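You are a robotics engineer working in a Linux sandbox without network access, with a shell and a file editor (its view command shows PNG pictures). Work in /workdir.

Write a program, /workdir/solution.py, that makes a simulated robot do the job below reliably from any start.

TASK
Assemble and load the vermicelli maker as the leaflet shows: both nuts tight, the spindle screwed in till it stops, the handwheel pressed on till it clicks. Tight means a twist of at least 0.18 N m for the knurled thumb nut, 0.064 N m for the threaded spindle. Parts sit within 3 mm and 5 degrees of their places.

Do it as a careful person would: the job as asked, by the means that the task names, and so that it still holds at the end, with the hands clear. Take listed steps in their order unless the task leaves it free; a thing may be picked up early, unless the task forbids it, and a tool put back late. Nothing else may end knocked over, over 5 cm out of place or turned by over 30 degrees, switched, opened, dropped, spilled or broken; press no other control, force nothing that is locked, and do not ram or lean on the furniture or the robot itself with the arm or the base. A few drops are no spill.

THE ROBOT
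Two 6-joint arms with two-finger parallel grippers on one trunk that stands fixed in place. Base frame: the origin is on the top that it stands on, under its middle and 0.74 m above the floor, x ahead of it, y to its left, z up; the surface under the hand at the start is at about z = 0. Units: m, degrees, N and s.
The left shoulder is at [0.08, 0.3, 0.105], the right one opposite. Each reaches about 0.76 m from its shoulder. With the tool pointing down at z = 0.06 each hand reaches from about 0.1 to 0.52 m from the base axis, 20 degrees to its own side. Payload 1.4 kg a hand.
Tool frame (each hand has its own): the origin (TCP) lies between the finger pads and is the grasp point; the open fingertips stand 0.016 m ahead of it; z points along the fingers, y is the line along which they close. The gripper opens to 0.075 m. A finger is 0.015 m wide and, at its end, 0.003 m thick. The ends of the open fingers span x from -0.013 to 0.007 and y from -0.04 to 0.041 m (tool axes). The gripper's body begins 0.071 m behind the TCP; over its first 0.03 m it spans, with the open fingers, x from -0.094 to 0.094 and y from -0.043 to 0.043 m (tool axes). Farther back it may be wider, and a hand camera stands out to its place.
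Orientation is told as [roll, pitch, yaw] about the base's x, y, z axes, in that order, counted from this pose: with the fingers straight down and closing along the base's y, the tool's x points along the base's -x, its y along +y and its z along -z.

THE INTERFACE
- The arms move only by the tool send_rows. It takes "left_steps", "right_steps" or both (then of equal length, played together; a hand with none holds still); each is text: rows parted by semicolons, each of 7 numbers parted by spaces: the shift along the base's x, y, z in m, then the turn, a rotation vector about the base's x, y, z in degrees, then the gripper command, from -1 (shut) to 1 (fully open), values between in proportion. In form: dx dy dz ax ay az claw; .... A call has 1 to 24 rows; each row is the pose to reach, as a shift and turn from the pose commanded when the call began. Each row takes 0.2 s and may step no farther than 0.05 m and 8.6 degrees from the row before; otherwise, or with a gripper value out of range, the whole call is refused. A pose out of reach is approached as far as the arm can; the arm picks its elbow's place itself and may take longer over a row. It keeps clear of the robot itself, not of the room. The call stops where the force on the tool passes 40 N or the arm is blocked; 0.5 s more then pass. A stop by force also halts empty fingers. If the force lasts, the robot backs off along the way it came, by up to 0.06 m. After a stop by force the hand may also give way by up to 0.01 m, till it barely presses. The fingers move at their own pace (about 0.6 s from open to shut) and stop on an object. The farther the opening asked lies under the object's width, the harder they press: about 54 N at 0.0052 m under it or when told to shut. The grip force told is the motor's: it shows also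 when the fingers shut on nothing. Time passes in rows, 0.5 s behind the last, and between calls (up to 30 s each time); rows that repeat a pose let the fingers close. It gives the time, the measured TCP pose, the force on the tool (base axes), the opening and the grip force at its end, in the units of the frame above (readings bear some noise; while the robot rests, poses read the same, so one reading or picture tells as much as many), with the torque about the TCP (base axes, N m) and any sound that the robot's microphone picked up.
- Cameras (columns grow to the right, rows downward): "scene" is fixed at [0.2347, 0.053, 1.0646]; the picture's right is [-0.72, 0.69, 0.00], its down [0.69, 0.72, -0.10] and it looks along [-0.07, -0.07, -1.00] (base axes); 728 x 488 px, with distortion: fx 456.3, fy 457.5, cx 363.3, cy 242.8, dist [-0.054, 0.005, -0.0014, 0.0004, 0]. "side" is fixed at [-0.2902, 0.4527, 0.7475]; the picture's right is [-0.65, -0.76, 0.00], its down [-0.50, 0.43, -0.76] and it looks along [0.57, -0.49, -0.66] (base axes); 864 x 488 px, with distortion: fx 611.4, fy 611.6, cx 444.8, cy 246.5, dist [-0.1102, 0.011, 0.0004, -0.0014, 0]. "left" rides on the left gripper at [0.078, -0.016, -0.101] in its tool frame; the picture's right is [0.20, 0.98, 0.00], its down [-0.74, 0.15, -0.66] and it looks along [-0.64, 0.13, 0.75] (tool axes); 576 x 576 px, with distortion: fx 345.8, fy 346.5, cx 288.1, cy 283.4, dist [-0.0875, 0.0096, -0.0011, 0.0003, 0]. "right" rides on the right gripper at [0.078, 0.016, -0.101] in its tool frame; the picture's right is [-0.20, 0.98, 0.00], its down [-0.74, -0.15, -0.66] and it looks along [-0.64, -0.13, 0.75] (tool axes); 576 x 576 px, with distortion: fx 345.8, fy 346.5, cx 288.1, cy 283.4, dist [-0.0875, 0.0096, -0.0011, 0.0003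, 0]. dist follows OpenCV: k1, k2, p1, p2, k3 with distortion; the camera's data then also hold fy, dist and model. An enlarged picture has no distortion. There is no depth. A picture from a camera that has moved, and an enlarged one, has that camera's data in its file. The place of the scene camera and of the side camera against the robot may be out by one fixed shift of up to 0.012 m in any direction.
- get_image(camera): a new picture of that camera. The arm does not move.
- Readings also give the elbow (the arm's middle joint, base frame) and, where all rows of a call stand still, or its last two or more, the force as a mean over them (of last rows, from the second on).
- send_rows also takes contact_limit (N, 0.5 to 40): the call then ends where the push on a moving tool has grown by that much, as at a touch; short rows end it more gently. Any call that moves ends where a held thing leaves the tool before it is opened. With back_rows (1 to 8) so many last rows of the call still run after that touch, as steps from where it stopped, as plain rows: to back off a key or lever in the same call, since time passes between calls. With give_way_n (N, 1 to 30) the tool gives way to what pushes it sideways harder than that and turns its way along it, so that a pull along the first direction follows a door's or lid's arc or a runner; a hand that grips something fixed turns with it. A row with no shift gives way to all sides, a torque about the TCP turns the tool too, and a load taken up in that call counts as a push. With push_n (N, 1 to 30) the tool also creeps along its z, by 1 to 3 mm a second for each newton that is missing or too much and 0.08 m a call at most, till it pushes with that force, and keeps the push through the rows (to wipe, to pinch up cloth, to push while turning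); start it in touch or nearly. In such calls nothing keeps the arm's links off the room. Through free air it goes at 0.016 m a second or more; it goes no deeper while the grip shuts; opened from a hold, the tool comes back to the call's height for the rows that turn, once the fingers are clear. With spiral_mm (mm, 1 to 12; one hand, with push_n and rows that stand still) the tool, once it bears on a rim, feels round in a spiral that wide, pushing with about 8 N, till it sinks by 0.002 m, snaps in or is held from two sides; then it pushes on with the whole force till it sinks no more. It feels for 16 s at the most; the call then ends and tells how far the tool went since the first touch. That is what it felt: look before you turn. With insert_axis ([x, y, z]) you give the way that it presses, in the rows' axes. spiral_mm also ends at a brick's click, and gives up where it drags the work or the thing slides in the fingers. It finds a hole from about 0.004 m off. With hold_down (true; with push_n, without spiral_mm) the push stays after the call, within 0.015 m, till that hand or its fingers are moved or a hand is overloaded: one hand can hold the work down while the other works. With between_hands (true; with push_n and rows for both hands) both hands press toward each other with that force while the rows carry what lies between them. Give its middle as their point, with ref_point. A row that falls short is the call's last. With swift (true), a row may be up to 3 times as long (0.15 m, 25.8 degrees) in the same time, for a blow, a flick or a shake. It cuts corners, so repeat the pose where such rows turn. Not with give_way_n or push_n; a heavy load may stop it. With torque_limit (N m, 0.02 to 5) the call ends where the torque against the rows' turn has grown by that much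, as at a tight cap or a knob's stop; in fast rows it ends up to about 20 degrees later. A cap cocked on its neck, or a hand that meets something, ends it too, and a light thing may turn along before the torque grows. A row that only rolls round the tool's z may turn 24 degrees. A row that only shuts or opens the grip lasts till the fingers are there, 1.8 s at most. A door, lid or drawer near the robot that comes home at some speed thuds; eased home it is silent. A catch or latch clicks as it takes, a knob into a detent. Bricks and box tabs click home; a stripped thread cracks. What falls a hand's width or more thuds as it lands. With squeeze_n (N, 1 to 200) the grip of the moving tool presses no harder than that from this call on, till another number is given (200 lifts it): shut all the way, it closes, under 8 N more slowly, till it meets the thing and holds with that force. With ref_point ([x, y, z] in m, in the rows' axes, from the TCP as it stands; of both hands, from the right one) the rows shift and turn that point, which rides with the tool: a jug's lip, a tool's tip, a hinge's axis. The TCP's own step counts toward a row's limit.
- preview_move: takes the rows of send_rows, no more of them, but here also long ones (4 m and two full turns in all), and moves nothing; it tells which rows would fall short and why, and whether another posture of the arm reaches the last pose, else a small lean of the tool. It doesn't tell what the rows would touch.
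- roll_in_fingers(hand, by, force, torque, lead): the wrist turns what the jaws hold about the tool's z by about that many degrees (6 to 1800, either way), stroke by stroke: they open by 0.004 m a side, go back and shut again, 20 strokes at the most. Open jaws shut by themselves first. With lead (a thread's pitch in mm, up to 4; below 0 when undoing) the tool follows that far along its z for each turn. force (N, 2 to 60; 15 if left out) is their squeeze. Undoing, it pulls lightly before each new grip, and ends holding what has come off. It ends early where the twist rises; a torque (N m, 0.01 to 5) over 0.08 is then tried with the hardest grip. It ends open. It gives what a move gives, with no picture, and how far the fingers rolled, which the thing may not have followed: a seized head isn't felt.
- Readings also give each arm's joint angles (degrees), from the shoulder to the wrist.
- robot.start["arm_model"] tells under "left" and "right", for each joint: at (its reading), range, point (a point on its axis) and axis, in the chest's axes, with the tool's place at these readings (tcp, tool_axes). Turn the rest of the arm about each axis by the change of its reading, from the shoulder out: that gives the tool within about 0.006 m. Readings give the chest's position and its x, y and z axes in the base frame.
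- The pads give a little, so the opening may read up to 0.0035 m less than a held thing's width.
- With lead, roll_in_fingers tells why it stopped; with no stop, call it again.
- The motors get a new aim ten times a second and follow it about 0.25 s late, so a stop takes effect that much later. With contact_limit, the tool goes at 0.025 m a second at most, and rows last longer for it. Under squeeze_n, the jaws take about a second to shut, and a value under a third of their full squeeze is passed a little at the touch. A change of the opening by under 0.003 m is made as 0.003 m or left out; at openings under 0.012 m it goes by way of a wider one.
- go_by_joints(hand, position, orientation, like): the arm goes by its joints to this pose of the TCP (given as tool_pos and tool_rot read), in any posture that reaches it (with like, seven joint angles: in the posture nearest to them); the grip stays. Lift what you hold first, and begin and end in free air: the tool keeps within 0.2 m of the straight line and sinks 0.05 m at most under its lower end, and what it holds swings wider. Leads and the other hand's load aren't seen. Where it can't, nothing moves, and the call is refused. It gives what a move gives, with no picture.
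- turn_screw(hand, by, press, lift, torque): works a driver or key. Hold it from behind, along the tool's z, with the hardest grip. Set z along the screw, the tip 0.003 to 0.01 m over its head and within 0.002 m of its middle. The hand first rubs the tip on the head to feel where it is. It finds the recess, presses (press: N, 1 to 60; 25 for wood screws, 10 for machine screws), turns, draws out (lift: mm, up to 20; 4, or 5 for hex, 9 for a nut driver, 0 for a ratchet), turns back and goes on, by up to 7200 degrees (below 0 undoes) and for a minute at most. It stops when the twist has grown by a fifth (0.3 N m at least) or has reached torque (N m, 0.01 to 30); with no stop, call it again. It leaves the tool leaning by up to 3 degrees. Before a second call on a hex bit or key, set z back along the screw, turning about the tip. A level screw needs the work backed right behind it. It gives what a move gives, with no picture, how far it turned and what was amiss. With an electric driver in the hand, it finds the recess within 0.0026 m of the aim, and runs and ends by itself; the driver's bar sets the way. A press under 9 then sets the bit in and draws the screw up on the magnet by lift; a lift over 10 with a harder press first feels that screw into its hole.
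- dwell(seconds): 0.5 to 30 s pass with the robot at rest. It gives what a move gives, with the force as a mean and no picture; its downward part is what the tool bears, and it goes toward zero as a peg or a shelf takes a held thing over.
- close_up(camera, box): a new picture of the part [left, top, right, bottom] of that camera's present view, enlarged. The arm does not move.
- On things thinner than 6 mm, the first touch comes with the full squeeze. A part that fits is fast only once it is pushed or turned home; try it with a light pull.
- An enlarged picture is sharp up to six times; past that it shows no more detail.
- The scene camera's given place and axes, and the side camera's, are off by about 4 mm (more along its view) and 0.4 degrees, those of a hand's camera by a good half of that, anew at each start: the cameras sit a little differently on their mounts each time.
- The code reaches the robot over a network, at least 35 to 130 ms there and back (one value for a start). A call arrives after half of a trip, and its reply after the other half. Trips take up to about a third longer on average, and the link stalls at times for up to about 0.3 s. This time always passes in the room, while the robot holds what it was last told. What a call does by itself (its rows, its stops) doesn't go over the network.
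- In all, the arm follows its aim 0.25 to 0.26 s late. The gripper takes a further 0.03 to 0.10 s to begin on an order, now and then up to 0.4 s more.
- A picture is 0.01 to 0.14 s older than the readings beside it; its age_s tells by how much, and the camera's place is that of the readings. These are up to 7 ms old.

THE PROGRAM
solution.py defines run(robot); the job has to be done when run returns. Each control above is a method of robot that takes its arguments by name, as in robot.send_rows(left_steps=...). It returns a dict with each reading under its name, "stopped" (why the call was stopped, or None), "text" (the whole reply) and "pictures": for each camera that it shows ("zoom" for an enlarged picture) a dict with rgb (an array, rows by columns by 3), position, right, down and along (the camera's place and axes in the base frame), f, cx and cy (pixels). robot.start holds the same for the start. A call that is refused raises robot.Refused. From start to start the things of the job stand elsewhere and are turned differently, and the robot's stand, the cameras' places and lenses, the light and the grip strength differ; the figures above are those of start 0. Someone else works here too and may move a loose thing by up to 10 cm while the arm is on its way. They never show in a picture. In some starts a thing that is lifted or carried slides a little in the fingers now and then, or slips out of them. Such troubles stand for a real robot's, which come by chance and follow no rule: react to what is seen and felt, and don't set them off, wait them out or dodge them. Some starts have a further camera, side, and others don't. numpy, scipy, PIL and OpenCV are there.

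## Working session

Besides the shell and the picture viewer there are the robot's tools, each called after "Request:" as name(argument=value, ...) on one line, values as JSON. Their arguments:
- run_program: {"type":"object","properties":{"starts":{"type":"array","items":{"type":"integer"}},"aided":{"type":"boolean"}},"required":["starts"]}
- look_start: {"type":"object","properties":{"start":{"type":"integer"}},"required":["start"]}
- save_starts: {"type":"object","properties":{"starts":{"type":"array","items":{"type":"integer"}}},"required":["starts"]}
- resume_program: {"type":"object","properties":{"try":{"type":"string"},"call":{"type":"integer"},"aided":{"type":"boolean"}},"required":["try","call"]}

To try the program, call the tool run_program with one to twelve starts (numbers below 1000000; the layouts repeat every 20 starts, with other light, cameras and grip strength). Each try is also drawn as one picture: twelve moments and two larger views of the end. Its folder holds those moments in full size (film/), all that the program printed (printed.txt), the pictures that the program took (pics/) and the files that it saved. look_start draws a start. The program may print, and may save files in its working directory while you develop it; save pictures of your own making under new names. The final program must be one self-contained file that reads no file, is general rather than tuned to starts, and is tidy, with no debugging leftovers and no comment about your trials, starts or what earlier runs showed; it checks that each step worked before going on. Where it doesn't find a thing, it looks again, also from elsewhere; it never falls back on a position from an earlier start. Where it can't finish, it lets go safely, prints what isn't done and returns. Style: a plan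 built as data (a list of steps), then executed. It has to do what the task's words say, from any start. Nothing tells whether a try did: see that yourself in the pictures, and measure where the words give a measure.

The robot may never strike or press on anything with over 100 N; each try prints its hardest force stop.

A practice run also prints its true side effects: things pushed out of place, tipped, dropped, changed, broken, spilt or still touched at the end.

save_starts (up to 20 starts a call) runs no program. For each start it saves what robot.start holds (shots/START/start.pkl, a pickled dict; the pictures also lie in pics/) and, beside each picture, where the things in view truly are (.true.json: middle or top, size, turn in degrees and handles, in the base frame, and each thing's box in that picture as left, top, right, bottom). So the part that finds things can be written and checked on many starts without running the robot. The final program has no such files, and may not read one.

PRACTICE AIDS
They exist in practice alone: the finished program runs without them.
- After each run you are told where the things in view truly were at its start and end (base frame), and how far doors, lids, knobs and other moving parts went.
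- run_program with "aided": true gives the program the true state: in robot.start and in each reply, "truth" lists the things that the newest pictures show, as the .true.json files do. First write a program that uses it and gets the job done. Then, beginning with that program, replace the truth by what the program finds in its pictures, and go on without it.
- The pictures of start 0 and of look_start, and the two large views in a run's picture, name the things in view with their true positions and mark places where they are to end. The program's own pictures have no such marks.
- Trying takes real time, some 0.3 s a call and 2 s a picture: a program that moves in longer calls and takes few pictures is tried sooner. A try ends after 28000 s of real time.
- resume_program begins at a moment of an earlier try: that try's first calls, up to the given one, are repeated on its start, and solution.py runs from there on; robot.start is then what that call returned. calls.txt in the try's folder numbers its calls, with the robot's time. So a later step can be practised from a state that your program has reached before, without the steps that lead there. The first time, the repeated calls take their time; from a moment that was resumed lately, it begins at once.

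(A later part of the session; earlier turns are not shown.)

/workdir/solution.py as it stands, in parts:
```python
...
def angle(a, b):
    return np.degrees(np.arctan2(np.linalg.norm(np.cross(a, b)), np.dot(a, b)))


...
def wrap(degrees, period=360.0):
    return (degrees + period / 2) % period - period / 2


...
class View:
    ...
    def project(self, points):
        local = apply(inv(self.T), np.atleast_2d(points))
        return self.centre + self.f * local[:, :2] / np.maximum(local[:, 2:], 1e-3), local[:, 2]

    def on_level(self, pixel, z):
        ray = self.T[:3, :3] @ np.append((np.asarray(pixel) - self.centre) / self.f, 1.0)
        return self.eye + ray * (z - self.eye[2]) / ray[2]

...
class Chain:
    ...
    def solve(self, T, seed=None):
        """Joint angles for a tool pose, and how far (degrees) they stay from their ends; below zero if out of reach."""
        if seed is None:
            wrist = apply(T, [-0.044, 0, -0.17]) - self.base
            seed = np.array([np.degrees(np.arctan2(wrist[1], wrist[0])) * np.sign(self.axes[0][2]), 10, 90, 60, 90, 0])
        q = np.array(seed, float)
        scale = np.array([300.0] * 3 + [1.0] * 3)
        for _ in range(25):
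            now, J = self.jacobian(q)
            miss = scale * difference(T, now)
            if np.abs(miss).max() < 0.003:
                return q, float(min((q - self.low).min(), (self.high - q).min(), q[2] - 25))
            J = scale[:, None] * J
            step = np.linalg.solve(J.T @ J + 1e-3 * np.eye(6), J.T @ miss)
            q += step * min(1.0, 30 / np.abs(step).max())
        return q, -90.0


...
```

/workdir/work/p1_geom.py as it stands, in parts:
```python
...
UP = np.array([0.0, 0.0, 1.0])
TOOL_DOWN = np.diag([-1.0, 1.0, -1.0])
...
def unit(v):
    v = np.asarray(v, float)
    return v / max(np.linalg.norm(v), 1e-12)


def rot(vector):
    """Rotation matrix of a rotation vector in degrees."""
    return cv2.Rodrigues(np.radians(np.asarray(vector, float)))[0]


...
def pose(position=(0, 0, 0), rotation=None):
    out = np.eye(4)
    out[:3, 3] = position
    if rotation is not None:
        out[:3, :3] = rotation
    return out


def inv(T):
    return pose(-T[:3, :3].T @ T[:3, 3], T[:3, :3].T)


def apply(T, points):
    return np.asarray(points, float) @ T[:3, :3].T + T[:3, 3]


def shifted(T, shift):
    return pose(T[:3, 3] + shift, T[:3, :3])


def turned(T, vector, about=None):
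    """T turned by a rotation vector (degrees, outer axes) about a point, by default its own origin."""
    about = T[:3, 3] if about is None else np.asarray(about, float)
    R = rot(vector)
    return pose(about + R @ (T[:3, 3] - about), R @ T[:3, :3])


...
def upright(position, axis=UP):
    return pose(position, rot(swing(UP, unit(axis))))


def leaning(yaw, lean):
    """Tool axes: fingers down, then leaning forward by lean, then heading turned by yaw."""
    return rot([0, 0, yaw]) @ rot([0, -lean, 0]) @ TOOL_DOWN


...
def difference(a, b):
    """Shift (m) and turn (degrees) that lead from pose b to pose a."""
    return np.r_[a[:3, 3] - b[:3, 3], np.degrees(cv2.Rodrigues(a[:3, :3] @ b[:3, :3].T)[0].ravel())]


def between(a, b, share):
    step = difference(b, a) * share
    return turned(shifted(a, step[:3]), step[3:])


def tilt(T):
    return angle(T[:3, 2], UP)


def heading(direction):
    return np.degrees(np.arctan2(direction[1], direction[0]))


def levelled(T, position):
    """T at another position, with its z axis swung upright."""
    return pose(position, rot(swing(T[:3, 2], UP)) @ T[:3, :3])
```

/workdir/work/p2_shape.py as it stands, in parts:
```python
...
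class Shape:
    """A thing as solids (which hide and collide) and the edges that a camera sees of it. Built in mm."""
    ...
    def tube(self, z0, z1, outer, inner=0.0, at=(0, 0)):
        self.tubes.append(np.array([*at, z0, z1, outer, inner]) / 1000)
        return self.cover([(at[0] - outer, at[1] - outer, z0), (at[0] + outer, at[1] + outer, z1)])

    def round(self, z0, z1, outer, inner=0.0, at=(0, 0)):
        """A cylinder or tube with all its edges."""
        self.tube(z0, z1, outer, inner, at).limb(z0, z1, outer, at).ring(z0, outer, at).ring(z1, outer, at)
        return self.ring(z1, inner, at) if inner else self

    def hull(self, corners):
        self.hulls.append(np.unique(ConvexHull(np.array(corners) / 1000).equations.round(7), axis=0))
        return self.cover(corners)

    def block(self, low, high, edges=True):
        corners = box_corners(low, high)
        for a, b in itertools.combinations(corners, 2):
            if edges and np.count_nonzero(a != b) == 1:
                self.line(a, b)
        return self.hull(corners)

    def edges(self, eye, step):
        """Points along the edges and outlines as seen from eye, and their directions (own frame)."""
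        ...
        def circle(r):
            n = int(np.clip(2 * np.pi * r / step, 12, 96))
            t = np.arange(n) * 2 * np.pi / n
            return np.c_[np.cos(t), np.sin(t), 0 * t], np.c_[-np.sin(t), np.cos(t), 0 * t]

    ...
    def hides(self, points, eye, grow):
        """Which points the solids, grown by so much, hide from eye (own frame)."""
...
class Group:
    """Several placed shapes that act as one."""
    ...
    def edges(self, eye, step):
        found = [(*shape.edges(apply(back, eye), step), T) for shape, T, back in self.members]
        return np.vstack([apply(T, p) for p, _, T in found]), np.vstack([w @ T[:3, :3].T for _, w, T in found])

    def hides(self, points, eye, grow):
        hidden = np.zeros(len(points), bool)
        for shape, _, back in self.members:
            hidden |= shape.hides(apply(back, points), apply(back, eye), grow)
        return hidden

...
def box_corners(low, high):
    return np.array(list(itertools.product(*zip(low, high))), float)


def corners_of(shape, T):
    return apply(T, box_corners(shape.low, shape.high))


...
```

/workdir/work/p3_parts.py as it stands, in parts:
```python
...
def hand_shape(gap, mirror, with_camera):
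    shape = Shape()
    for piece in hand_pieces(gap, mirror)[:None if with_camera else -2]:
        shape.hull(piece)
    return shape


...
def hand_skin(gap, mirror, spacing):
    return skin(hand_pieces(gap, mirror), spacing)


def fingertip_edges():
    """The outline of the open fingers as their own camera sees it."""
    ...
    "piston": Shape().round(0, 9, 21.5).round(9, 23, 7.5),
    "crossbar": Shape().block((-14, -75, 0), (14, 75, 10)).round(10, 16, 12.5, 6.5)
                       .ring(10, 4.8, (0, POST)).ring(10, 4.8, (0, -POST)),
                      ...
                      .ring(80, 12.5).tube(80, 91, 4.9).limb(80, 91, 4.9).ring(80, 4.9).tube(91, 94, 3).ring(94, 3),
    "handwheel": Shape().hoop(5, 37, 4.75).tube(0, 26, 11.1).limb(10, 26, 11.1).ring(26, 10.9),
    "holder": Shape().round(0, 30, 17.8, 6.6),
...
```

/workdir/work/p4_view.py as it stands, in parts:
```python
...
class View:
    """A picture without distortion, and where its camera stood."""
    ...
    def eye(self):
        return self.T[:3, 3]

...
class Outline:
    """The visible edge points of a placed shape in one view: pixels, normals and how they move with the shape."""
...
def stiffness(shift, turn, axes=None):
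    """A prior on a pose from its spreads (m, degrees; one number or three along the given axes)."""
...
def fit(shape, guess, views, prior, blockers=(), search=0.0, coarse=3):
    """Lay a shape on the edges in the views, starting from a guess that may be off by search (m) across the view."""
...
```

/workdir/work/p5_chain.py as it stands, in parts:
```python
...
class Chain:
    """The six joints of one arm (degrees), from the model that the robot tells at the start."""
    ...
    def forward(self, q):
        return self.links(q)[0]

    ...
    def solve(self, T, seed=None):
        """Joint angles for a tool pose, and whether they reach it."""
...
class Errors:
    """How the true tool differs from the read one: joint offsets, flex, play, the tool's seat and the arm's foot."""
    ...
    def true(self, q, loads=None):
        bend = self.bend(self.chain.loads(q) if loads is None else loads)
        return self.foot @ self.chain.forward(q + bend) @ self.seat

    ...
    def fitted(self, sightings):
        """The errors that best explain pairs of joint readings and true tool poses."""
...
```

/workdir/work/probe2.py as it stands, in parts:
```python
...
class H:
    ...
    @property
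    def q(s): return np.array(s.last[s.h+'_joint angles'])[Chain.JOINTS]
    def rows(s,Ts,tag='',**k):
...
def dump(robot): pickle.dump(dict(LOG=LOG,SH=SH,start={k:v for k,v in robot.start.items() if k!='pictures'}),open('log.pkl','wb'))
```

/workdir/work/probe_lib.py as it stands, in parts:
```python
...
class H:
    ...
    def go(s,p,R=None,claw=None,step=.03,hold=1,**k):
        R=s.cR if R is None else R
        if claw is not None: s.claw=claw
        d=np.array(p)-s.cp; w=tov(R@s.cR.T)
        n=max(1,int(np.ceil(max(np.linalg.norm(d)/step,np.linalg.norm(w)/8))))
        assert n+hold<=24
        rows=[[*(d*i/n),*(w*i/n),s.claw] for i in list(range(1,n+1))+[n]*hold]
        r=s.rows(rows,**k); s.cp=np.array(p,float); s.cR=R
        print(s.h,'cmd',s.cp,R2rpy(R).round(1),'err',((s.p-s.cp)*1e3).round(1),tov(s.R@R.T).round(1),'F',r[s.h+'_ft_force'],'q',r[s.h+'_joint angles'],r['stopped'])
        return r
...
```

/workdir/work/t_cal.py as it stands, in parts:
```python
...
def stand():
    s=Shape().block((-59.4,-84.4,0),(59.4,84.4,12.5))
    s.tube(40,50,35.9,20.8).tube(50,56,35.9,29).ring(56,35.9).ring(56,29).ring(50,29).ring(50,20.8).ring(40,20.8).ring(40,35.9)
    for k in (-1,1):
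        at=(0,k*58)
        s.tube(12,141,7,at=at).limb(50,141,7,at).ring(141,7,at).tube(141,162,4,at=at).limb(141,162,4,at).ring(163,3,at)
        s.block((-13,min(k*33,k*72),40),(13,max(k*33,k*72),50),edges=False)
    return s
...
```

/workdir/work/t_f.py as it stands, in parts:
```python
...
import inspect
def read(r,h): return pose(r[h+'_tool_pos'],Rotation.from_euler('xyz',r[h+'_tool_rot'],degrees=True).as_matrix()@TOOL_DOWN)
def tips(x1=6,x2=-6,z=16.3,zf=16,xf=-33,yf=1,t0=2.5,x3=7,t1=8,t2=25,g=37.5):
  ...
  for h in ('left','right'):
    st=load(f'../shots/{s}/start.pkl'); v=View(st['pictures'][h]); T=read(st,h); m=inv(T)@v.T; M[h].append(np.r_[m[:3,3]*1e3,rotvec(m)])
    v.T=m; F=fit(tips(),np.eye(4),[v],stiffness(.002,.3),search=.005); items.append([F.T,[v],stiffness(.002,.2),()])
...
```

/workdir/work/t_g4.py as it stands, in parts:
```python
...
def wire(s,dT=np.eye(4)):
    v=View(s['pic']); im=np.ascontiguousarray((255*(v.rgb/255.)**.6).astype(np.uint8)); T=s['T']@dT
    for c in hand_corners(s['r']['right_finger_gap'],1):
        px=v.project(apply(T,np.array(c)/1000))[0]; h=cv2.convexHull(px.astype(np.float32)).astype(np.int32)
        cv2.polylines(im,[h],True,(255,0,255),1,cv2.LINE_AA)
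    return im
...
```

```bash
cd /workdir/work; cat > p6_arm.py <<'E'


# ---------------------------------------------------------------- cameras and arms

class Trouble(Exception):
    """Something did not work out; the step may be tried again."""


class Eye:
    """One camera: T is where it is believed to be, stand where it last saw the stand."""

    def __init__(self, robot, name):
        picture = robot.start["pictures"][name]
        self.robot, self.name, self.first = robot, name, View(picture)
        self.T, self.stand = self.first.T, None
        self.radial = (picture.get("dist") or [0, 0])[:2]

    def whole(self):
        return View(self.robot.get_image(camera=self.name)["pictures"][self.name], self.T)

    def zoom(self, points):
        """An enlarged picture that covers the points, as far as the camera sees them."""
        local = apply(inv(self.T), points)
        flat = np.clip(local[:, :2] / np.maximum(local[:, 2:], 0.02), -1.3, 1.3)
        r2 = np.sum(flat ** 2, axis=1, keepdims=True)
        pixels = self.first.centre + self.first.f * flat * (1 + self.radial[0] * r2 + self.radial[1] * r2 ** 2)
        size = self.first.size
        low, high = np.clip(pixels.min(axis=0), 0, size), np.clip(pixels.max(axis=0), 0, size)
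        span = size * max(((high - low) / size).max(), 1 / 6)
        low = np.clip((low + high - span) / 2, 0, size - span)
        box = [int(v) for v in (*low, *(low + span))]
        return View(self.robot.close_up(camera=self.name, box=box)["pictures"]["zoom"], self.T)


def around(centre, reach):
    """Points on a ball."""
    ways = box_corners((-1, -1, -1), (1, 1, 1)) / np.sqrt(3)
    return centre + reach * np.vstack([ways, np.eye(3), -np.eye(3)])


class Arm:
    """One arm. Its methods take and give true poses; the path is laid out in joint readings."""

    STICTION = np.array([0.4, 0.5, -0.5, 0.7, 0.6, 0.5])
    ROOMY = 0.028

    def __init__(self, cell, side):
        self.cell, self.side, self.mirror = cell, side, 1 if side == "right" else -1
        self.chain = Chain(cell.robot.start, side)
        self.errors = Errors(self.chain)
        self.eye = Eye(cell.robot, side)
        self.load, self.held, self.opening = None, None, FULL_OPENING
        self.mount = np.eye(4)
        self.update(cell.robot.start)
        self.aim = self.q
        self.calibrate_mount()
        self.update(cell.robot.start)

    def update(self, reading):
        angles = Rotation.from_euler("xyz", reading[self.side + "_tool_rot"], degrees=True)
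        self.read = pose(reading[self.side + "_tool_pos"], angles.as_matrix() @ TOOL_DOWN)
        self.q = self.chain.solve(self.read, np.array(reading[self.side + "_joint angles"])[Chain.JOINTS])[0]
        self.T = self.errors.true(self.q)
        self.eye.T = self.T @ self.mount
        self.gap = float(reading[self.side + "_finger_gap"])
        self.reading = reading

    def calibrate_mount(self):
        """Find where the camera truly sits from its view of the open fingertips."""
        view = self.eye.first
        self.mount = view.T = inv(self.read) @ view.T
        found = fit(fingertip_edges(), np.eye(4), [view], stiffness(0.003, 0.2), search=0.006)
        if found.score > 0.5 and self.gap > FULL_OPENING - 0.001:
            self.mount = inv(found.T) @ self.mount

    # ------------------------------------------------ the space that it takes up

    def body(self, q=None, with_camera=True):
        """Hand and links as placed shapes."""
        q = self.q if q is None else q
        joints = self.chain.links(q)[1]
        links = [(Shape().tube(-30, 1000 * np.linalg.norm(b - a) + 30, 38), upright(a, b - a))
                 for a, b in zip(joints[1:4], joints[2:5])]
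        return [(hand_shape(round(self.gap * 1000), self.mirror, with_camera), self.errors.true(q))] + links

    def distances(self, q, obstacles, gap=None, spacing=10, loaded=True):
        """How far the points of hand, forearm and load are from the obstacles; fingertips may come nearer."""
        T, joints = self.errors.true(q), self.chain.links(q)[1]
        hand = hand_skin(round((self.gap if gap is None else gap) * 1000), self.mirror, spacing)
        links = np.vstack([np.linspace(joints[2], joints[3], 10), np.linspace(joints[3], joints[4], 4)])
        links = (links[:, None] + around(0, 0.04)).reshape(-1, 3)
        points, allowance = [apply(T, hand), links], [0.006 * np.clip(1 + hand[:, 2] / 0.025, 0, 1), np.zeros(len(links))]
        if loaded and self.load:
            points.append(apply(T @ self.held, self.load.shape.edges(UP, 0.008)[0]))
            allowance.append(np.full(len(points[-1]), 0.003))
        return obstacles.distance(np.vstack(points)) + np.concatenate(allowance)

    def clearance(self, q, obstacles, **how):
        return float(self.distances(q, obstacles, **how).min())

    def reach(self, T, seed=None):
        """Joint readings for a true pose, or None."""
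        q, margin = self.errors.joints(T, seed)
        return q if margin > 3.0 else None

    # ------------------------------------------------ paths

    def paced(self, corners, pace):
        """Rows along a joint path; pace is the share of the greatest step, for all or for each leg."""
        rows = []
        for a, b, share in zip(corners, corners[1:], np.broadcast_to(pace, len(corners) - 1)):
            poses = [self.chain.forward(q) for q in np.linspace(a, b, 7)]
            steps = np.array([difference(n, m) for m, n in zip(poses, poses[1:])])
            need = 6 * max(np.linalg.norm(steps[:, :3], axis=1).max() / 0.04, np.linalg.norm(steps[:, 3:], axis=1).max() / 7.5)
            rows += list(np.linspace(a, b, int(need / share) + 2)[1:])
        return rows

    def line(self, goal, count=None, start=None):
        """Joint readings along the straight way to a true pose."""
        path = [self.aim if start is None else start]
        origin = self.errors.true(path[0])
        step = difference(goal, origin)
        count = count or int(max(np.linalg.norm(step[:3]) / 0.01, np.linalg.norm(step[3:]) / 4)) + 1
        for k in range(1, count + 1):
            q, margin = self.errors.joints(between(origin, goal, k / count), path[-1])
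            if margin < 1.5:
                raise Trouble(f"the {self.side} hand can't reach that far")
            path.append(q)
        return path[1:]

    def way_out(self, q, obstacles):
        """Short steps from a tight spot into free room."""
        path = [q]
        ways = [unit([np.cos(t), np.sin(t), 0.3]) for t in np.arange(8) * np.pi / 4] + [UP]
        while len(path) < 20 and self.clearance(path[-1], obstacles) < self.ROOMY:
            T = self.errors.true(path[-1])
            outward = np.cross(unit(np.append((T[:3, 3] - self.chain.base)[:2], 0)), UP)
            options = [self.errors.joints(turned(shifted(T, 0.012 * way), lean * outward), path[-1])
                       for way in ways for lean in (0, 3)]
            options = [n for n, margin in options if margin > min(3.0, self.chain.margin(path[-1]))]
            if not options:
                break
            path.append(min(options, key=lambda n: np.exp(-self.distances(n, obstacles) / 0.006).sum()))
        return path

    def route(self, goal, obstacles):
        """Rows that lead to the goal's joint readings, clear of the obstacles."""
        out, back = self.way_out(self.aim, obstacles), self.way_out(goal, obstacles)[::-1]
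        need = min(0.02, self.clearance(out[-1], obstacles) - 0.002, self.clearance(back[0], obstacles) - 0.002)
        lift, random = np.array([0, -10, 0, 3, 0, 0]), np.random.default_rng(0)
        middle = (out[-1] + back[0]) / 2
        detours = [[]] + [via for k in (1, 2, 3) for via in ([middle + k * lift], [out[-1] + k * lift, back[0] + k * lift])]
        detours += [[end + 2 * lift + random.normal(0, 12, 6) for end in (out[-1], back[0])] for _ in range(150)]
        for via in detours:
            corners = [out[-1], *via, back[0]]
            if all(self.chain.margin(q) > 3 for q in via) and all(
                    self.clearance(q, obstacles) > need for q in self.paced(corners, 0.5)):
                pace = [0.45] * (len(out) - 1) + [0.55 if self.load else 0.8] * (len(via) + 1) + [0.45] * (len(back) - 1)
                return self.paced(out + via + back, pace)
        raise Trouble(f"no free way for the {self.side} arm")

    # ------------------------------------------------ moving

    def run(self, path, openings=None, **options):
        """Play rows of joint readings. Gives whether they ran to their end."""
        openings = [self.opening] * len(path) if openings is None else openings
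        for first in range(0, len(path), 24):
            origin, part = self.chain.forward(self.aim), slice(first, first + 24)
            rows = [[*difference(self.chain.forward(q), origin), 2 * opening / FULL_OPENING - 1]
                    for q, opening in zip(path[part], openings[part])]
            text = ";".join(" ".join(f"{value:.5f}" for value in row) for row in rows)
            reply = self.cell.note(self.cell.robot.send_rows(**{self.side + "_steps": text}, **options))
            self.aim, self.opening = path[part][-1], openings[part][-1]
            if reply["stopped"] or "out of reach" in reply["text"]:
                self.aim = self.q
                return False
        return True

    def follow(self, path, **options):
        if not self.run(path, **options):
            raise Trouble(f"the {self.side} arm was stopped: {self.reading['stopped']}")

    def travel(self, goal):
        if np.abs(goal - self.aim).max() > 0.5:
            self.follow(self.route(goal, self.cell.obstacles(self)))

    def glide(self, goal):
        self.follow(self.line(goal))

    def trembling(self, path, first, last):
        """The path with a small to and fro in every joint, which keeps the joints from sticking."""
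        sizes = np.linspace(first, last, len(path))
        return [q + self.STICTION * size * (-1) ** k for k, (q, size) in enumerate(zip(path, sizes))] + [path[-1]]

    def settle(self, goal, within=0.0006):
        """Come to rest on a true pose in free air."""
        for _ in range(3):
            way = self.line(goal)
            self.follow(way + self.trembling([way[-1]] * 16, 1.9, 0.6))
            self.aim = self.q
            if np.linalg.norm(self.T[:3, 3] - goal[:3, 3]) < within:
                break

    def grip(self, opening, **options):
        self.follow([self.aim] * 2, openings=[opening] * 2, **options)
E
cat > p7_cell.py <<'E'


# ---------------------------------------------------------------- the workplace

class Thing:
    def __init__(self, name, shape, T):
        self.name, self.shape, self.T = name, shape, T
        self.kind = name.split()[-1]

    @property
    def middle(self):
        return apply(self.T, (self.shape.low + self.shape.high) / 2)

    @property
    def radius(self):
        return float(np.max(self.shape.high - self.shape.low) / 2 * 1.2)


class Cell:
    """The robot and what is known of the things round it. Mounted parts are placed in the stand's frame."""

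    def __init__(self, robot):
        self.robot = robot
        self.arms = [Arm(self, "left"), Arm(self, "right")]
        self.scene = Eye(robot, "scene")
        self.stand, self.mounted, self.loose, self.fixed = None, {}, {}, {}
        self.fixed["table"] = Thing("table", Shape().block((-900, -900, -100), (1200, 900, 0), edges=False), np.eye(4))
        self.fixed["mast"] = Thing("mast", Shape().tube(0, 600, 50), np.eye(4))

    def note(self, reading):
        for arm in self.arms:
            arm.update(reading)
        return reading

    def other(self, arm):
        return self.arms[arm is self.arms[0]]

    def assembly(self):
        return Group([(SHAPES["stand"], np.eye(4))] + [(part.shape, part.T) for part in self.mounted.values()])

    def things(self, without=()):
        placed = [(t.shape, t.T) for t in (*self.fixed.values(), *self.loose.values()) if t not in without]
        return placed + ([] if self.stand is None else [(self.assembly(), self.stand)])

    def obstacles(self, arm, without=(), with_arm=True):
        other = self.other(arm)
        load = [(other.load.shape, other.T @ other.held)] if other.load else []
        return Group(self.things(without) + (other.body() + load if with_arm else []))

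    def hands(self, eye, without=None):
        """What of the robot and its loads can hide things from a camera."""
        loads = [(arm.load.shape, arm.T @ arm.held) for arm in self.arms if arm.load and arm.load is not without]
        return loads + [piece for arm in self.arms for piece in arm.body(with_camera=arm.eye is not eye)]

    def park(self, arm):
        arm.travel(arm.reach(pose([0.2, arm.chain.base[1], 0.25], leaning(0, 32))))

    # ------------------------------------------------ looking

    def viewpoints(self, arm, target, distances, elevations, swings=range(-75, 76, 15)):
        """Reachable joint readings from which the arm's camera has the target in clear view."""
        home = heading(arm.chain.base - target)
        for distance, elevation, side, aside in itertools.product(distances, elevations, swings, (12, 24)):
            camera = target + distance * (rot([0, 0, home + side]) @ rot([0, -elevation, 0]))[:, 0]
            R = leaning(home + side + 180, 90 - elevation - aside)
            q = arm.reach(pose(camera - R @ arm.mount[:3, 3], R))
            if q is not None:
                yield q, camera

    def see_stand(self, eye, views, search=0.0, loose=(0.004, 0.5, 2.0)):
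        """Fit the assembly in a camera's pictures, from where it was seen last."""
        shift, lean, turn = loose
        prior = stiffness(shift, (lean, lean, turn))
        blockers = self.hands(eye) + [(t.shape, t.T) for t in self.loose.values()]
        guess = self.stand if eye.stand is None else eye.stand
        found = fit(self.assembly(), guess, views, prior, blockers, search)
        if search:
            found = fit(self.assembly(), found.T, views, prior, blockers, coarse=2)
        return found

    def stand_corners(self):
        height = max([0.165] + [corners_of(p.shape, p.T)[:, 2].max() for p in self.mounted.values()])
        return apply(self.stand, np.vstack([box_corners((-0.07, -0.095, 0), (0.07, 0.095, 0.01)),
                                            box_corners((-0.02, -0.08, 0.1), (0.02, 0.08, height + 0.01))]))

    def calibrate(self, arm):
        """Learn the arm's errors from its camera's views of the stand."""
        sightings, target = [], apply(self.stand, [0, 0, 0.07])
        for distance, elevation, side in ((0.33, 40, 0), (0.28, 50, -45), (0.24, 55, 0), (0.28, 50, 45), (0.3, 25, 45),
                                          (0.24, 35, 10), (0.3, 25, -40)):
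            obstacles = self.obstacles(arm)
            options = self.viewpoints(arm, target, [distance], [elevation, elevation - 8], [side, 0.7 * side, 0.4 * side])
            q = next((q for q, _ in options if arm.clearance(q, obstacles) > 0.03), None)
            if q is None:
                continue
            arm.travel(q)
            arm.eye.stand = None
            rough = len(sightings) < 2
            view = arm.eye.whole() if rough else arm.eye.zoom(self.stand_corners())
            found = self.see_stand(arm.eye, [view], 0.045 if rough else 0.012, (0.02, 4.0, 4.0))
            if found.score > 0.5:
                sightings.append((arm.q, self.stand @ inv(found.T) @ arm.T))
                arm.errors = arm.errors.fitted(sightings)
                arm.update(arm.reading)
        arm.eye.stand = None
        if len(sightings) < 3:
            raise Trouble(f"the {arm.side} camera did not see the stand")
E
cat > dbg.py <<'E'


# ================================================================ development only
import pickle, time, os, sys
np.set_printoptions(precision=4, suppress=True, linewidth=200)
DBG = dict(calls=0, fits=0)
def mm(v): return np.round(np.asarray(v) * 1e3, 1)
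def dd(a, b): return np.round(difference(a, b) * [1e3, 1e3, 1e3, 1, 1, 1], 1)
def log(*a): print(f"[{DBG['calls']}]", *a, flush=True)
class Counting:
    def __init__(s, robot): s._r = robot; s.start = robot.start; s.Refused = robot.Refused
    def __getattr__(s, name):
        f = getattr(s._r, name)
        def call(**k):
            DBG['calls'] += 1; r = f(**k); DBG['truth'] = r.get('truth', DBG.get('truth'))
            if name == 'send_rows':
                extra = [l for l in r['text'].split('\n') if not l.startswith(('clock', 'left_', 'right_', 'chest', 'left joints', 'right joints'))]
                if extra: log('  robot:', ' | '.join(extra)[:400])
            return r
        return call
def keep(tag, shape, T, views, blockers=(), **more):
    os.makedirs('fits', exist_ok=True); DBG['fits'] += 1
    for k, v in enumerate(views):
        im = v.rgb.copy()
        for u, w in Outline(shape, T, v, blockers, spacing=6).pixels: cv2.circle(im, (int(u * 16), int(w * 16)), 12, (255, 0, 255), -1, cv2.LINE_AA, 4)
        cv2.imwrite(f"fits/{DBG['calls']:04d}_{DBG['fits']:03d}_{tag}_{k}.jpg", im[:, :, ::-1])
    pickle.dump(dict(tag=tag, T=T, views=[dict(rgb=cv2.imencode('.png', v.rgb)[1], T=v.T, f=v.f, centre=v.centre) for v in views], blockers=list(blockers), shape=shape, **more), open(f"fits/{DBG['calls']:04d}_{DBG['fits']:03d}_{tag}.pkl", 'wb'))
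E
echo ok
```

```text
ok
```

```bash
cd /workdir/work; cat > p8_find.py <<'E'


# ---------------------------------------------------------------- finding things

def attitudes(kind):
    """Turns in which a loose part may be lying."""
    def tipped(by, count, period=360):
        return [rot([0, 0, k * period / count]) @ rot([by, 0, 0]) for k in range(count)]

    if kind == "crossbar":
        return tipped(0, 12, 180)
    ways = tipped(0, 1) + tipped(14, 6)
    if kind == "nut":
        ways += tipped(32, 8) + tipped(50, 8)
    if kind in ("dough", "barrel"):
        ways += tipped(90, 8, 180)
    return ways


def identify(kind, view, point, blockers):
    """The pose of a part near a point that fits a picture best."""
    shape, pixel, found = SHAPES[kind], view.project(point)[0][0], []
    middle = (shape.low + shape.high) / 2
    for R in attitudes(kind):
        height = -((shape.edges(UP, 0.004)[0] - middle) @ R[2]).min()
        floor = 0.008 if R[2, 2] > 0.999 else 0.0
        guess = pose(view.on_level(pixel, floor + height) - R @ middle, R)
        found.append(fit(shape, guess, [view], stiffness((0.01, 0.01, 0.005), 10), blockers, search=0.008))
    return max(found, key=lambda f: f.score + 0.03 * (tilt(f.T) < 4))


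TRUE = {"die": "die", "barrel": "press barrel", "dough": "dough", "piston": "piston", "crossbar": "crossbar", "nut": "nut", "spindle": "threaded spindle", "handwheel": "handwheel"}
def survey(cell):
    for arm in cell.arms: cell.park(arm)
    whole = cell.scene.whole(); truth = DBG['truth']; truth = truth['things'] if isinstance(truth, dict) else truth
    by = lambda n: [t for t in truth if t['name'].endswith(n)]
    if cell.stand is None:
        t = by('stand')[0]; cell.stand = pose([*t['centre'][:2], 0], rot([0, 0, t['yaw'] + 90]))
        view = cell.scene.zoom(cell.stand_corners())
        F = cell.see_stand(cell.scene, [view], 0.025, (0.02, 1.0, 3.0)); keep('stand', cell.assembly(), F.T, [view])
        cell.scene.T = cell.stand @ inv(F.T) @ cell.scene.T; log('scene', round(F.score, 2), dd(F.T, cell.stand))
        y = cell.stand[1, 3] * 1000
        cell.fixed['wall'] = Thing('wall', Shape().block((-900, y + 585, 0), (1200, y + 900, 900), edges=False), np.eye(4))
        t = by('leaflet')[0]
        cell.fixed['leaflet'] = Thing('leaflet', Shape().hull([(x, y, z) for y in (-210, 210) for x, z in ((-97, 0), (97, 0), (97, 265))]), pose([*t['centre'][:2], 0], rot([0, 0, t['yaw'] + 90])))
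        for n in ('barrel board', 'spindle board'):
            t = by(n)[0]; cell.fixed[n] = Thing(n, SHAPES['board'], pose([*t['centre'][:2], 0], rot([0, 0, t['yaw'] + 90])))
        for n in ('napkin', 't-shirt'):
            for t in by(n): cell.fixed[n] = Thing(n, Shape().hull([(1000 * c[0], 1000 * c[1], z) for c in t['corners'] for z in (0, 1000 * t['top_z'])]), np.eye(4))
        for side in (1, -1):
            v = cell.scene.zoom(apply(cell.stand, box_corners((-.14, side * .08, 0), (.29, side * .43, .05))))
    cell.loose = {}
    for kind, n in TRUE.items():
        for k, t in enumerate(by(n)):
            if np.linalg.norm(np.array(t['centre'][:2]) - cell.stand[:2, 3]) < .07: continue
            name = kind if kind != 'nut' else f'{k} nut'
            if kind == 'spindle':
                T = pose(np.array(t['centre']) - .047 * UP); cell.fixed['holder'] = Thing('holder', SHAPES['holder'], T)
            else:
                view = cell.scene.zoom(around(np.array(t['centre']), .08 if kind == 'crossbar' else .05))
                F = identify(kind, view, np.array(t['centre']), cell.hands(cell.scene)); T = F.T; keep('id' + kind, SHAPES[kind], T, [view])
                log(name, round(F.score, 2), F.count, mm(Thing(name, SHAPES[kind], T).middle - t['centre']), 'tilt', round(tilt(T)), t['tilt'])
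            cell.loose[name] = Thing(name, SHAPES[kind], T)
E
cat > p9_job.py <<'E'


# ---------------------------------------------------------------- the job

@dataclass
class Step:
    """One picture of the leaflet. Places are in the stand's frame (m)."""
    part: str
    action: str
    place: tuple
    mouth: float
    onto: str = None
    above_rim: bool = False


PLAN = [
    Step("die", "lay", (0, 0, 0.050), mouth=0.056, above_rim=True),
    Step("barrel", "lay", (0, 0, 0.054), mouth=0.068, onto="die"),
    Step("dough", "lay", (0, 0, 0.054), mouth=0.122, onto="barrel", above_rim=True),
    Step("piston", "lay", (0, 0, 0.112), mouth=0.122, onto="barrel"),
    Step("crossbar", "lay", (0, 0, 0.141), mouth=0.163),
    Step("right nut", "screw", (0, -POST / 1000, 0.151), mouth=0.163),
    Step("left nut", "screw", (0, POST / 1000, 0.151), mouth=0.163),
    Step("spindle", "screw", (0, 0, 0.135), mouth=0.157, onto="crossbar"),
    Step("handwheel", "press", (0, 0, 0.215), mouth=0.229, onto="spindle"),
]
HOVER = 0.005


class Worker:
    """Carries out one step with whichever arm suits it; the other arm watches."""

    def __init__(self, cell, step):
        self.cell, self.step = cell, step
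        self.kind = step.part.split()[-1]
        self.shape, self.grip = SHAPES[self.kind], GRIPS[self.kind]
        self.arm = self.part = None

    @property
    def centre(self):
        """Where the opening for the part is, in the stand's frame."""
        under = self.cell.mounted.get(self.step.onto)
        if under is None:
            return np.array([*self.step.place[:2], self.step.mouth])
        axis = under.T[:3, 2] if self.step.onto != "crossbar" else UP
        return under.T[:3, 3] + axis * (self.step.mouth - under.T[2, 3]) / axis[2]

    def opening(self, more):
        return min(max(self.grip.width + more, 0.014), FULL_OPENING)

    # ------------------------------------------------ choosing how to hold it

    def lowest(self, held):
        """How deep the hand may carry the part."""
        if not self.step.above_rim:
            return self.step.place[2]
        tips = apply(inv(held), box_corners((-0.007, 0, 0.016), (0.005, 0, 0.016)))[:, 2].min()
        return max(self.step.place[2], self.step.mouth - tips + 0.0015)

    def placings(self, arm, held):
        """For each turn of the part about its axis: how well the arm can put it in, and the tool's pose over the mouth."""
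        obstacles = self.cell.obstacles(arm, without=[self.part], with_arm=False)
        for spin in (0, 180) if self.kind == "crossbar" else range(-180, 180, 10):
            high, low = (self.cell.stand @ pose([*self.centre[:2], z], rot([0, 0, spin])) @ inv(held)
                         for z in (self.step.mouth + HOVER, self.lowest(held)))
            if not -0.4 < np.dot(-high[:2, 0], unit(high[:2, 3] - arm.chain.base[:2])) + np.hypot(*high[:2, 2]):
                continue
            joints = [arm.reach(T) for T in (shifted(high, 0.012 * UP), low)]
            if all(q is not None for q in joints):
                room = min(arm.clearance(q, obstacles, gap=self.opening(0.008), spacing=6, loaded=False) for q in joints)
                yield min(room, 0.016) + self.comfort(arm, joints), spin, high

    @staticmethod
    def comfort(arm, joints):
        return 0.0002 * min(12, *(arm.chain.margin(q) for q in joints)) - 0.00002 * abs(joints[0][5])

    def pickings(self, arm, lean, sideways):
        """For each way round the lying part: how well the arm can take it, and the tool's pose in the part's frame."""
        obstacles = self.cell.obstacles(arm, without=[self.part], with_arm=False)
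        for spin in self.grip.spins:
            hold = self.grip.tool(spin, lean, sideways)
            tool = self.part.T @ hold
            if tool[2, 2] > -0.45:
                continue
            joints = [arm.reach(T) for T in (tool, tool @ pose([0, 0, -0.045]), shifted(tool, 0.035 * UP))]
            if all(q is not None for q in joints):
                room = min(arm.clearance(q, obstacles, gap=self.opening(0.022)) for q in joints[:2])
                yield min(room, 0.016) + self.comfort(arm, joints) - 0.004 * abs(tool[2, 1]), hold

    def choose_hold(self):
        """The arm and the hold that suit both the picking and the placing."""
        options = []
        for arm in sorted(self.cell.arms, key=lambda a: np.linalg.norm(a.chain.base - self.part.middle)):
            for lean, sideways in itertools.product(self.grip.leans, self.grip.sideways):
                picking = max(self.pickings(arm, lean, sideways), key=lambda o: o[0], default=None)
                placing = picking and max(self.placings(arm, inv(picking[1])), key=lambda o: o[0], default=None)
                if placing:
                    options.append((min(picking[0], placing[0]) + 0.2 * (picking[0] + placing[0]), arm, picking[1]))
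                    log('  hold', arm.side, lean, sideways, mm(picking[0]), mm(placing[0])) #dbg
            if options and max(o[0] for o in options) > 0.009:
                break
        if not options:
            raise Trouble(f"no way to take the {self.kind}")
        return max(options, key=lambda o: o[0])[1:]

    # ------------------------------------------------ picking

    def see_part(self, search):
        """Fit the lying part in a new picture of the working hand."""
        cell, part = self.cell, self.part
        view = self.arm.eye.zoom(around(part.middle, part.radius + search + 0.005))
        blockers = cell.hands(self.arm.eye) + [(t.shape, t.T) for t in cell.loose.values() if t is not part]
        if self.kind == "spindle" and "holder" in cell.fixed:
            shape = Group([(self.shape, np.eye(4)), (SHAPES["holder"], np.eye(4))])
        else:
            shape = self.shape
        prior = stiffness((0.005, 0.005, 0.003), 5.0)
        found = fit(shape, part.T, [view], prior, blockers, search)
        found = fit(shape, found.T, [view], prior, blockers, coarse=2)
        log('  see', self.kind, round(found.score, 2), found.count, dd(found.T, part.T), 'z', mm(found.T[2, 3]), 'tilt', round(tilt(found.T), 1)); keep('see' + self.kind, shape, found.T, [view], blockers) #dbg
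        if found.score < 0.4:
            raise Trouble(f"the {self.kind} is not where it was")
        part.T = found.T

    def pick(self):
        cell = self.cell
        self.part = min((t for t in cell.loose.values() if t.kind == self.kind), key=lambda t: tilt(t.T))
        arm, hold = self.choose_hold()
        self.arm = arm
        cell.park(cell.other(arm))
        arm.grip(self.opening(0.022))
        over = [arm.reach(self.part.T @ hold @ pose([0, 0, -back])) for back in (0.1, 0.08, 0.06, 0.045)]
        arm.travel(next(q for q in over if q is not None))
        self.see_part(0.015)
        arm.glide(self.part.T @ hold @ pose([0, 0, -0.035]))
        self.see_part(0.004)
        tool = self.part.T @ hold
        arm.settle(tool @ pose([0, 0, -0.025]), within=0.002)
        arm.follow(arm.trembling(arm.line(tool, 16), 1.4, 0.9))
        log('  at grip', dd(arm.T, tool)) #dbg
        arm.held = inv(arm.T) @ self.part.T
        arm.grip(0.0, squeeze_n=self.grip.squeeze)
        arm.follow([arm.aim] * 3)
        log('  gap', mm(arm.gap), arm.reading[arm.side + '_grasp_force'], dd(arm.T, tool)) #dbg
        if not -0.005 < arm.gap - self.grip.width < 0.004:
            arm.grip(self.opening(0.022))
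            arm.glide(tool @ pose([0, 0, -0.04]))
            raise Trouble(f"the fingers missed the {self.kind}")
        arm.load, arm.held = cell.loose.pop(self.part.name), inv(hold)
        arm.follow(arm.line(shifted(tool, 0.035 * UP), 8))
        self.see_load()

    def see_load(self):
        """Fit the held part in the picture of its own hand."""
        arm = self.arm
        T = arm.T @ arm.held
        view = arm.eye.zoom(around(apply(T, (self.shape.low + self.shape.high) / 2), self.part.radius + 0.008))
        blockers = self.cell.hands(arm.eye, without=arm.load)
        prior = stiffness((0.003, 0.001, 0.003), (2.0, 8.0, 2.0), arm.T)
        found = fit(self.shape, T, [view], prior, blockers, search=0.004)
        log('  load', self.kind, round(found.score, 2), found.count, dd(inv(arm.T) @ found.T, arm.held), 'gap', mm(arm.gap)); keep('load' + self.kind, self.shape, found.T, [view], blockers) #dbg
        if found.score > 0.4:
            arm.held = inv(arm.T) @ found.T

    # ------------------------------------------------ placing

    def post_watcher(self, joints):
        """Bring the other hand's camera to where it sees the mouth from another side, clear of these postures."""
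        cell, arm, watcher = self.cell, self.arm, self.cell.other(self.arm)
        target = apply(cell.stand, self.centre)
        worker = Group([piece for q in joints for piece in arm.body(q)])
        obstacles = Group(cell.things() + [(worker, np.eye(4))])
        hiding = Group(cell.things() + arm.body(joints[0]))
        wanted = apply(arm.errors.true(joints[0]) @ arm.held, self.shape.edges(UP, 0.008)[0])
        own_ray = apply(arm.errors.true(joints[0]), arm.mount[:3, 3]) - target

        def worth(option):
            q, camera = option
            apart = np.sin(np.radians(angle((camera - target) * (1, 1, 0), own_ray * (1, 1, 0))))
            return (1 - hiding.hides(wanted, camera, 0.001).mean() + 0.6 * apart - np.linalg.norm(camera - target)
                    + 10 * self.comfort(watcher, [q]))

        options = sorted(cell.viewpoints(watcher, target, (0.27, 0.32, 0.37), (20, 32)), key=worth, reverse=True)
        q = next((q for q, _ in options if watcher.clearance(q, obstacles) > 0.03), None)
        if q is None:
            raise Trouble("no place to watch from")
        watcher.grip(FULL_OPENING)
        watcher.travel(q)
        watcher.eye.stand = None

    def sight(self, wide=False):
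        """Measure with both hand cameras where the part is in the stand's frame."""
        cell, arm = self.cell, self.arm
        views, eyes = [], (cell.other(arm).eye, arm.eye)
        for eye in eyes:
            if wide:
                view = eye.zoom(cell.stand_corners())
                found = cell.see_stand(eye, [view], 0.012)
                log('  wide', eye.name, round(found.score, 2), found.count, dd(found.T, cell.stand)); keep('wide' + eye.name, cell.assembly(), found.T, [view], cell.hands(eye)) #dbg
                if found.score < 0.4:
                    raise Trouble("the stand is not where it was")
                eye.stand = found.T
            seen = cell.stand if eye.stand is None else eye.stand
            middle = self.centre + [0, 0, 0.25 * self.shape.high[2]]
            view = eye.zoom(around(apply(seen, middle), max(0.045, self.part.radius + 0.012)))
            found = cell.see_stand(eye, [view], loose=(0.001, 0.15, 0.3))
            log('  near', eye.name, round(found.score, 2), found.count, dd(found.T, seen)); keep('near' + eye.name, cell.assembly(), found.T, [view], cell.hands(eye)) #dbg
            eye.stand = found.T
            view.T = inv(found.T) @ view.T
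            views.append(view)
        cell.stand = arm.eye.stand
        back = inv(cell.stand)
        blockers = [(cell.assembly(), np.eye(4)), (hand_shape(round(arm.gap * 1000), arm.mirror, False), back @ arm.T)]
        guess = back @ arm.T @ arm.held if arm.load else self.part.T
        found = fit(self.shape, guess, views, stiffness(0.003, 4.0), blockers)
        log('  part', round(found.score, 2), found.count, dd(found.T, guess), 'at', mm(found.T[:3, 3] - self.centre), 'tilt', round(tilt(found.T), 1)); keep('part' + self.kind, self.shape, found.T, views, blockers) #dbg
        if arm.load:
            arm.held = inv(arm.T) @ cell.stand @ found.T
        return found

    def tool_for(self, height):
        """The tool's pose that has the held part upright over the mouth, its foot at this height."""
        arm, stand = self.arm, self.cell.stand
        T = levelled(inv(stand) @ arm.T @ arm.held, [*self.centre[:2], height])
        if self.kind == "crossbar":
            T = turned(T, [0, 0, -wrap(heading(T[:3, 0]), 180)])
        return stand @ T @ inv(arm.held)

    def line_up(self, wide):
        """Hover the part just over the mouth, by sight."""
        for attempt in range(5):
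            T = self.sight(wide and not attempt).T
            off = np.linalg.norm(T[:2, 3] - self.centre[:2])
            if off < 0.0005 and tilt(T) < 1.0 and T[2, 3] < self.step.mouth + HOVER + 0.002:
                break
            self.arm.settle(self.tool_for(self.step.mouth + HOVER))

    def bring(self):
        cell, arm = self.cell, self.arm
        _, _, hover = max(self.placings(arm, arm.held), key=lambda o: o[0])
        q = arm.reach(shifted(hover, 0.008 * UP))
        self.post_watcher([q])
        arm.travel(q)
        self.line_up(True)

    def lower(self, height, size=1.4):
        arm = self.arm
        goal = self.tool_for(height)
        count = int(np.clip(np.linalg.norm(goal[:3, 3] - arm.errors.true(arm.aim)[:3, 3]) / 0.0007, 10, 22))
        arm.follow(arm.trembling(arm.line(goal, count), size, size * 0.7))
        log('  lowered', dd(arm.T, goal), arm.reading[arm.side + '_ft_force']) #dbg

    def let_go(self):
        cell, arm = self.cell, self.arm
        self.part.T = inv(cell.stand) @ arm.T @ arm.held
        arm.grip(self.opening(0.008))
        arm.load = None
        arm.follow(arm.line(arm.errors.true(arm.aim) @ pose([0, 0, -0.02]), 5))

    def lay(self):
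        arm, step = self.arm, self.step
        for attempt in range(4):
            self.lower(step.mouth - 0.005)
            if self.sight().T[2, 3] < step.mouth - 0.002:
                break
            arm.settle(self.tool_for(step.mouth + HOVER))
            self.line_up(False)
        else:
            raise Trouble(f"the {self.kind} does not go in")
        self.lower(self.lowest(arm.held) - 0.001)
        self.sight()
        self.let_go()
        self.part.T[2, 3] = step.place[2]
        self.part.T = self.sight().T
        self.cell.mounted[step.part] = self.part


def raise_arms(cell):
    for arm in cell.arms:
        arm.glide(pose([0.36, arm.chain.base[1], 0.2], leaning(0, 25)))
E
cat > main1.py <<'E'
def save(cell, name):
    pickle.dump(dict(stand=cell.stand, mounted={k:(t.name,t.T) for k,t in cell.mounted.items()}, loose={k:(t.name,t.T) for k,t in cell.loose.items()},
        fixed={k:(t.name,t.T,t.shape.__dict__) for k,t in cell.fixed.items()}, scene=cell.scene.T, calls=DBG['calls'],
        arms=[dict(values=a.errors.values, mount=a.mount, aim=a.aim, opening=a.opening, held=a.held, load=a.load and a.load.name, seen=a.eye.stand) for a in cell.arms], start=DBG['start']), open(name+'.pkl','wb'))
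def restore(robot, path):
    D=pickle.load(open(path,'rb')); now=robot.start; robot.start=DBG['start']=D['start']; cell=Cell(robot); DBG['calls']=D['calls']
    mk=lambda n,T: Thing(n,SHAPES[n.split()[-1]],T)
    cell.stand=D['stand']; cell.mounted={k:mk(*v) for k,v in D['mounted'].items()}; cell.loose={k:mk(*v) for k,v in D['loose'].items()}; cell.scene.T=D['scene']
    for k,(n,T,d) in D['fixed'].items(): s=Shape(); s.__dict__.update(d); cell.fixed[k]=Thing(n,s,T)
    for a,d in zip(cell.arms,D['arms']):
        a.errors=Errors(a.chain,d['values']); a.mount,a.aim,a.opening,a.held,a.eye.stand=d['mount'],d['aim'],d['opening'],d['held'],d['seen']; a.load=d['load'] and mk(d['load'],np.eye(4))
    cell.note(robot.dwell(seconds=.5))
    return cell
E
cat > build.sh <<'E'
#!/bin/bash
# build.sh <main file>: development build
cd /workdir/work
cat p[0-9]_*.py dbg.py main1.py "$1" | sed 's/, blockers=list(blockers), shape=shape//' > ../solution.py
python3 -m py_compile ../solution.py && echo built
E
chmod +x build.sh; cat > m_a.py <<'E'
def run(robot):
    robot=Counting(robot); DBG['start']=robot.start; cell=Cell(robot)
    for a in cell.arms: log(a.side,'mount',mm(a.mount[:3,3]))
    raise_arms(cell); survey(cell)
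    for a in cell.arms:
        cell.calibrate(a); log(a.side,a.errors.values.round(1)); cell.park(a)
    for step in PLAN[:5]:
        save(cell,'before_'+step.part.replace(' ','_')); log('STEP',step.part)
        w=Worker(cell,step); w.pick(); w.bring(); w.lay()
    save(cell,'end'); log('end')
E
./build.sh m_a.py
```

```text
built
```

Request:
run_program(starts=[6], aided=true)

```text
start 6: the program crashed; ended at 0 s after 0 calls; force stops 0; side effects: none; picture: runs/009_start6/film.png
truly, at the start (base frame, m): brass noodle die middle [0.2, 0.122, 0.017], turned 10.0 degrees; press barrel middle [0.184, 0.263, 0.042], turned 37.0 degrees; roll of rice dough middle [0.308, 0.266, 0.037], turned 167.0 degrees; press piston middle [0.327, 0.156, 0.02], turned -119.0 degrees; press crossbar middle [0.379, -0.255, 0.024], turned 94.0 degrees; knurled thumb nut middle [0.176, -0.295, 0.016], turned -74.0 degrees; knurled thumb nut middle [0.231, -0.398, 0.009], turned 3.0 degrees; threaded spindle middle [0.27, -0.35, 0.055], turned -90.0 degrees; press handwheel middle [0.287, -0.214, 0.021], turned 4.0 degrees; pink napkin middle [0.333, 0.398, 0.019], its own corners [[0.314, 0.342, 0.001], [0.227, 0.374, 0.017], [0.283, 0.443, 0.001], [0.459, 0.348, 0.006]], 26% lying open; spindle board middle [0.275, -0.275, 0.019], turned -90.0 degrees; barrel board middle [0.275, 0.165, 0.004], turned -90.0 degrees; vermicelli maker leaflet middle [0.521, -0.126, 0.133], turned -89.0 degrees; yellow t-shirt middle [0.341, -0.517, 0.032], its own corners (two of the hem, then the upper outer ends) [[0.239, -0.544, 0.002], [0.328, -0.559, 0.001], [0.414, -0.589, 0.003], [0.303, -0.424, 0.001]], the middle of its top edge [0.437, -0.483, 0.009],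 23% lying open; vermicelli maker stand middle [0.21, -0.055, 0.082], turned -90.0 degrees
truly, at the end (base frame, m): brass noodle die middle [0.2, 0.122, 0.017], turned 10.0 degrees; press barrel middle [0.184, 0.263, 0.042], turned 37.0 degrees; roll of rice dough middle [0.308, 0.266, 0.037], turned 167.0 degrees; press piston middle [0.327, 0.156, 0.02], turned -119.0 degrees; press crossbar middle [0.379, -0.255, 0.024], turned 94.0 degrees; knurled thumb nut middle [0.176, -0.295, 0.016], turned -74.0 degrees; knurled thumb nut middle [0.231, -0.398, 0.009], turned 3.0 degrees; threaded spindle middle [0.27, -0.35, 0.055], turned -90.0 degrees; press handwheel middle [0.287, -0.214, 0.021], turned 4.0 degrees; pink napkin middle [0.333, 0.398, 0.019], its own corners [[0.314, 0.342, 0.001], [0.227, 0.374, 0.017], [0.283, 0.443, 0.001], [0.459, 0.348, 0.006]], 26% lying open; spindle board middle [0.275, -0.275, 0.019], turned -90.0 degrees; barrel board middle [0.275, 0.165, 0.004], turned -90.0 degrees; vermicelli maker leaflet middle [0.521, -0.126, 0.133], turned -89.0 degrees; yellow t-shirt middle [0.341, -0.517, 0.032], its own corners (two of the hem, then the upper outer ends) [[0.239, -0.544, 0.002], [0.328, -0.559, 0.001], [0.414, -0.589, 0.003], [0.303, -0.424, 0.001]], the middle of its top edge [0.437, -0.483, 0.009], 23% lying open; vermicelli maker stand middle [0.21, -0.055, 0.082], turned -90.0 degrees
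Traceback (most recent call last):
  File "solution.py", line 1355, in run
    robot=Counting(robot); DBG['start']=robot.start; cell=Cell(robot)
                                                          ~~~~^^^^^^^
  File "solution.py", line 887, in __init__
    self.arms = [Arm(self, "left"), Arm(self, "right")]
                 ~~~^^^^^^^^^^^^^^
  File "solution.py", line 709, in __init__
    self.eye = Eye(cell.robot, side)
               ~~~^^^^^^^^^^^^^^^^^^
  File "solution.py", line 674, in __init__
    self.radial = (picture.get("dist") or [0, 0])[:2]
                   ^^^^^^^^^^^^^^^^^^^^^^^^^^^^^
ValueError: The truth value of an array with more than one element is ambiguous. Use a.any() or a.all()
```

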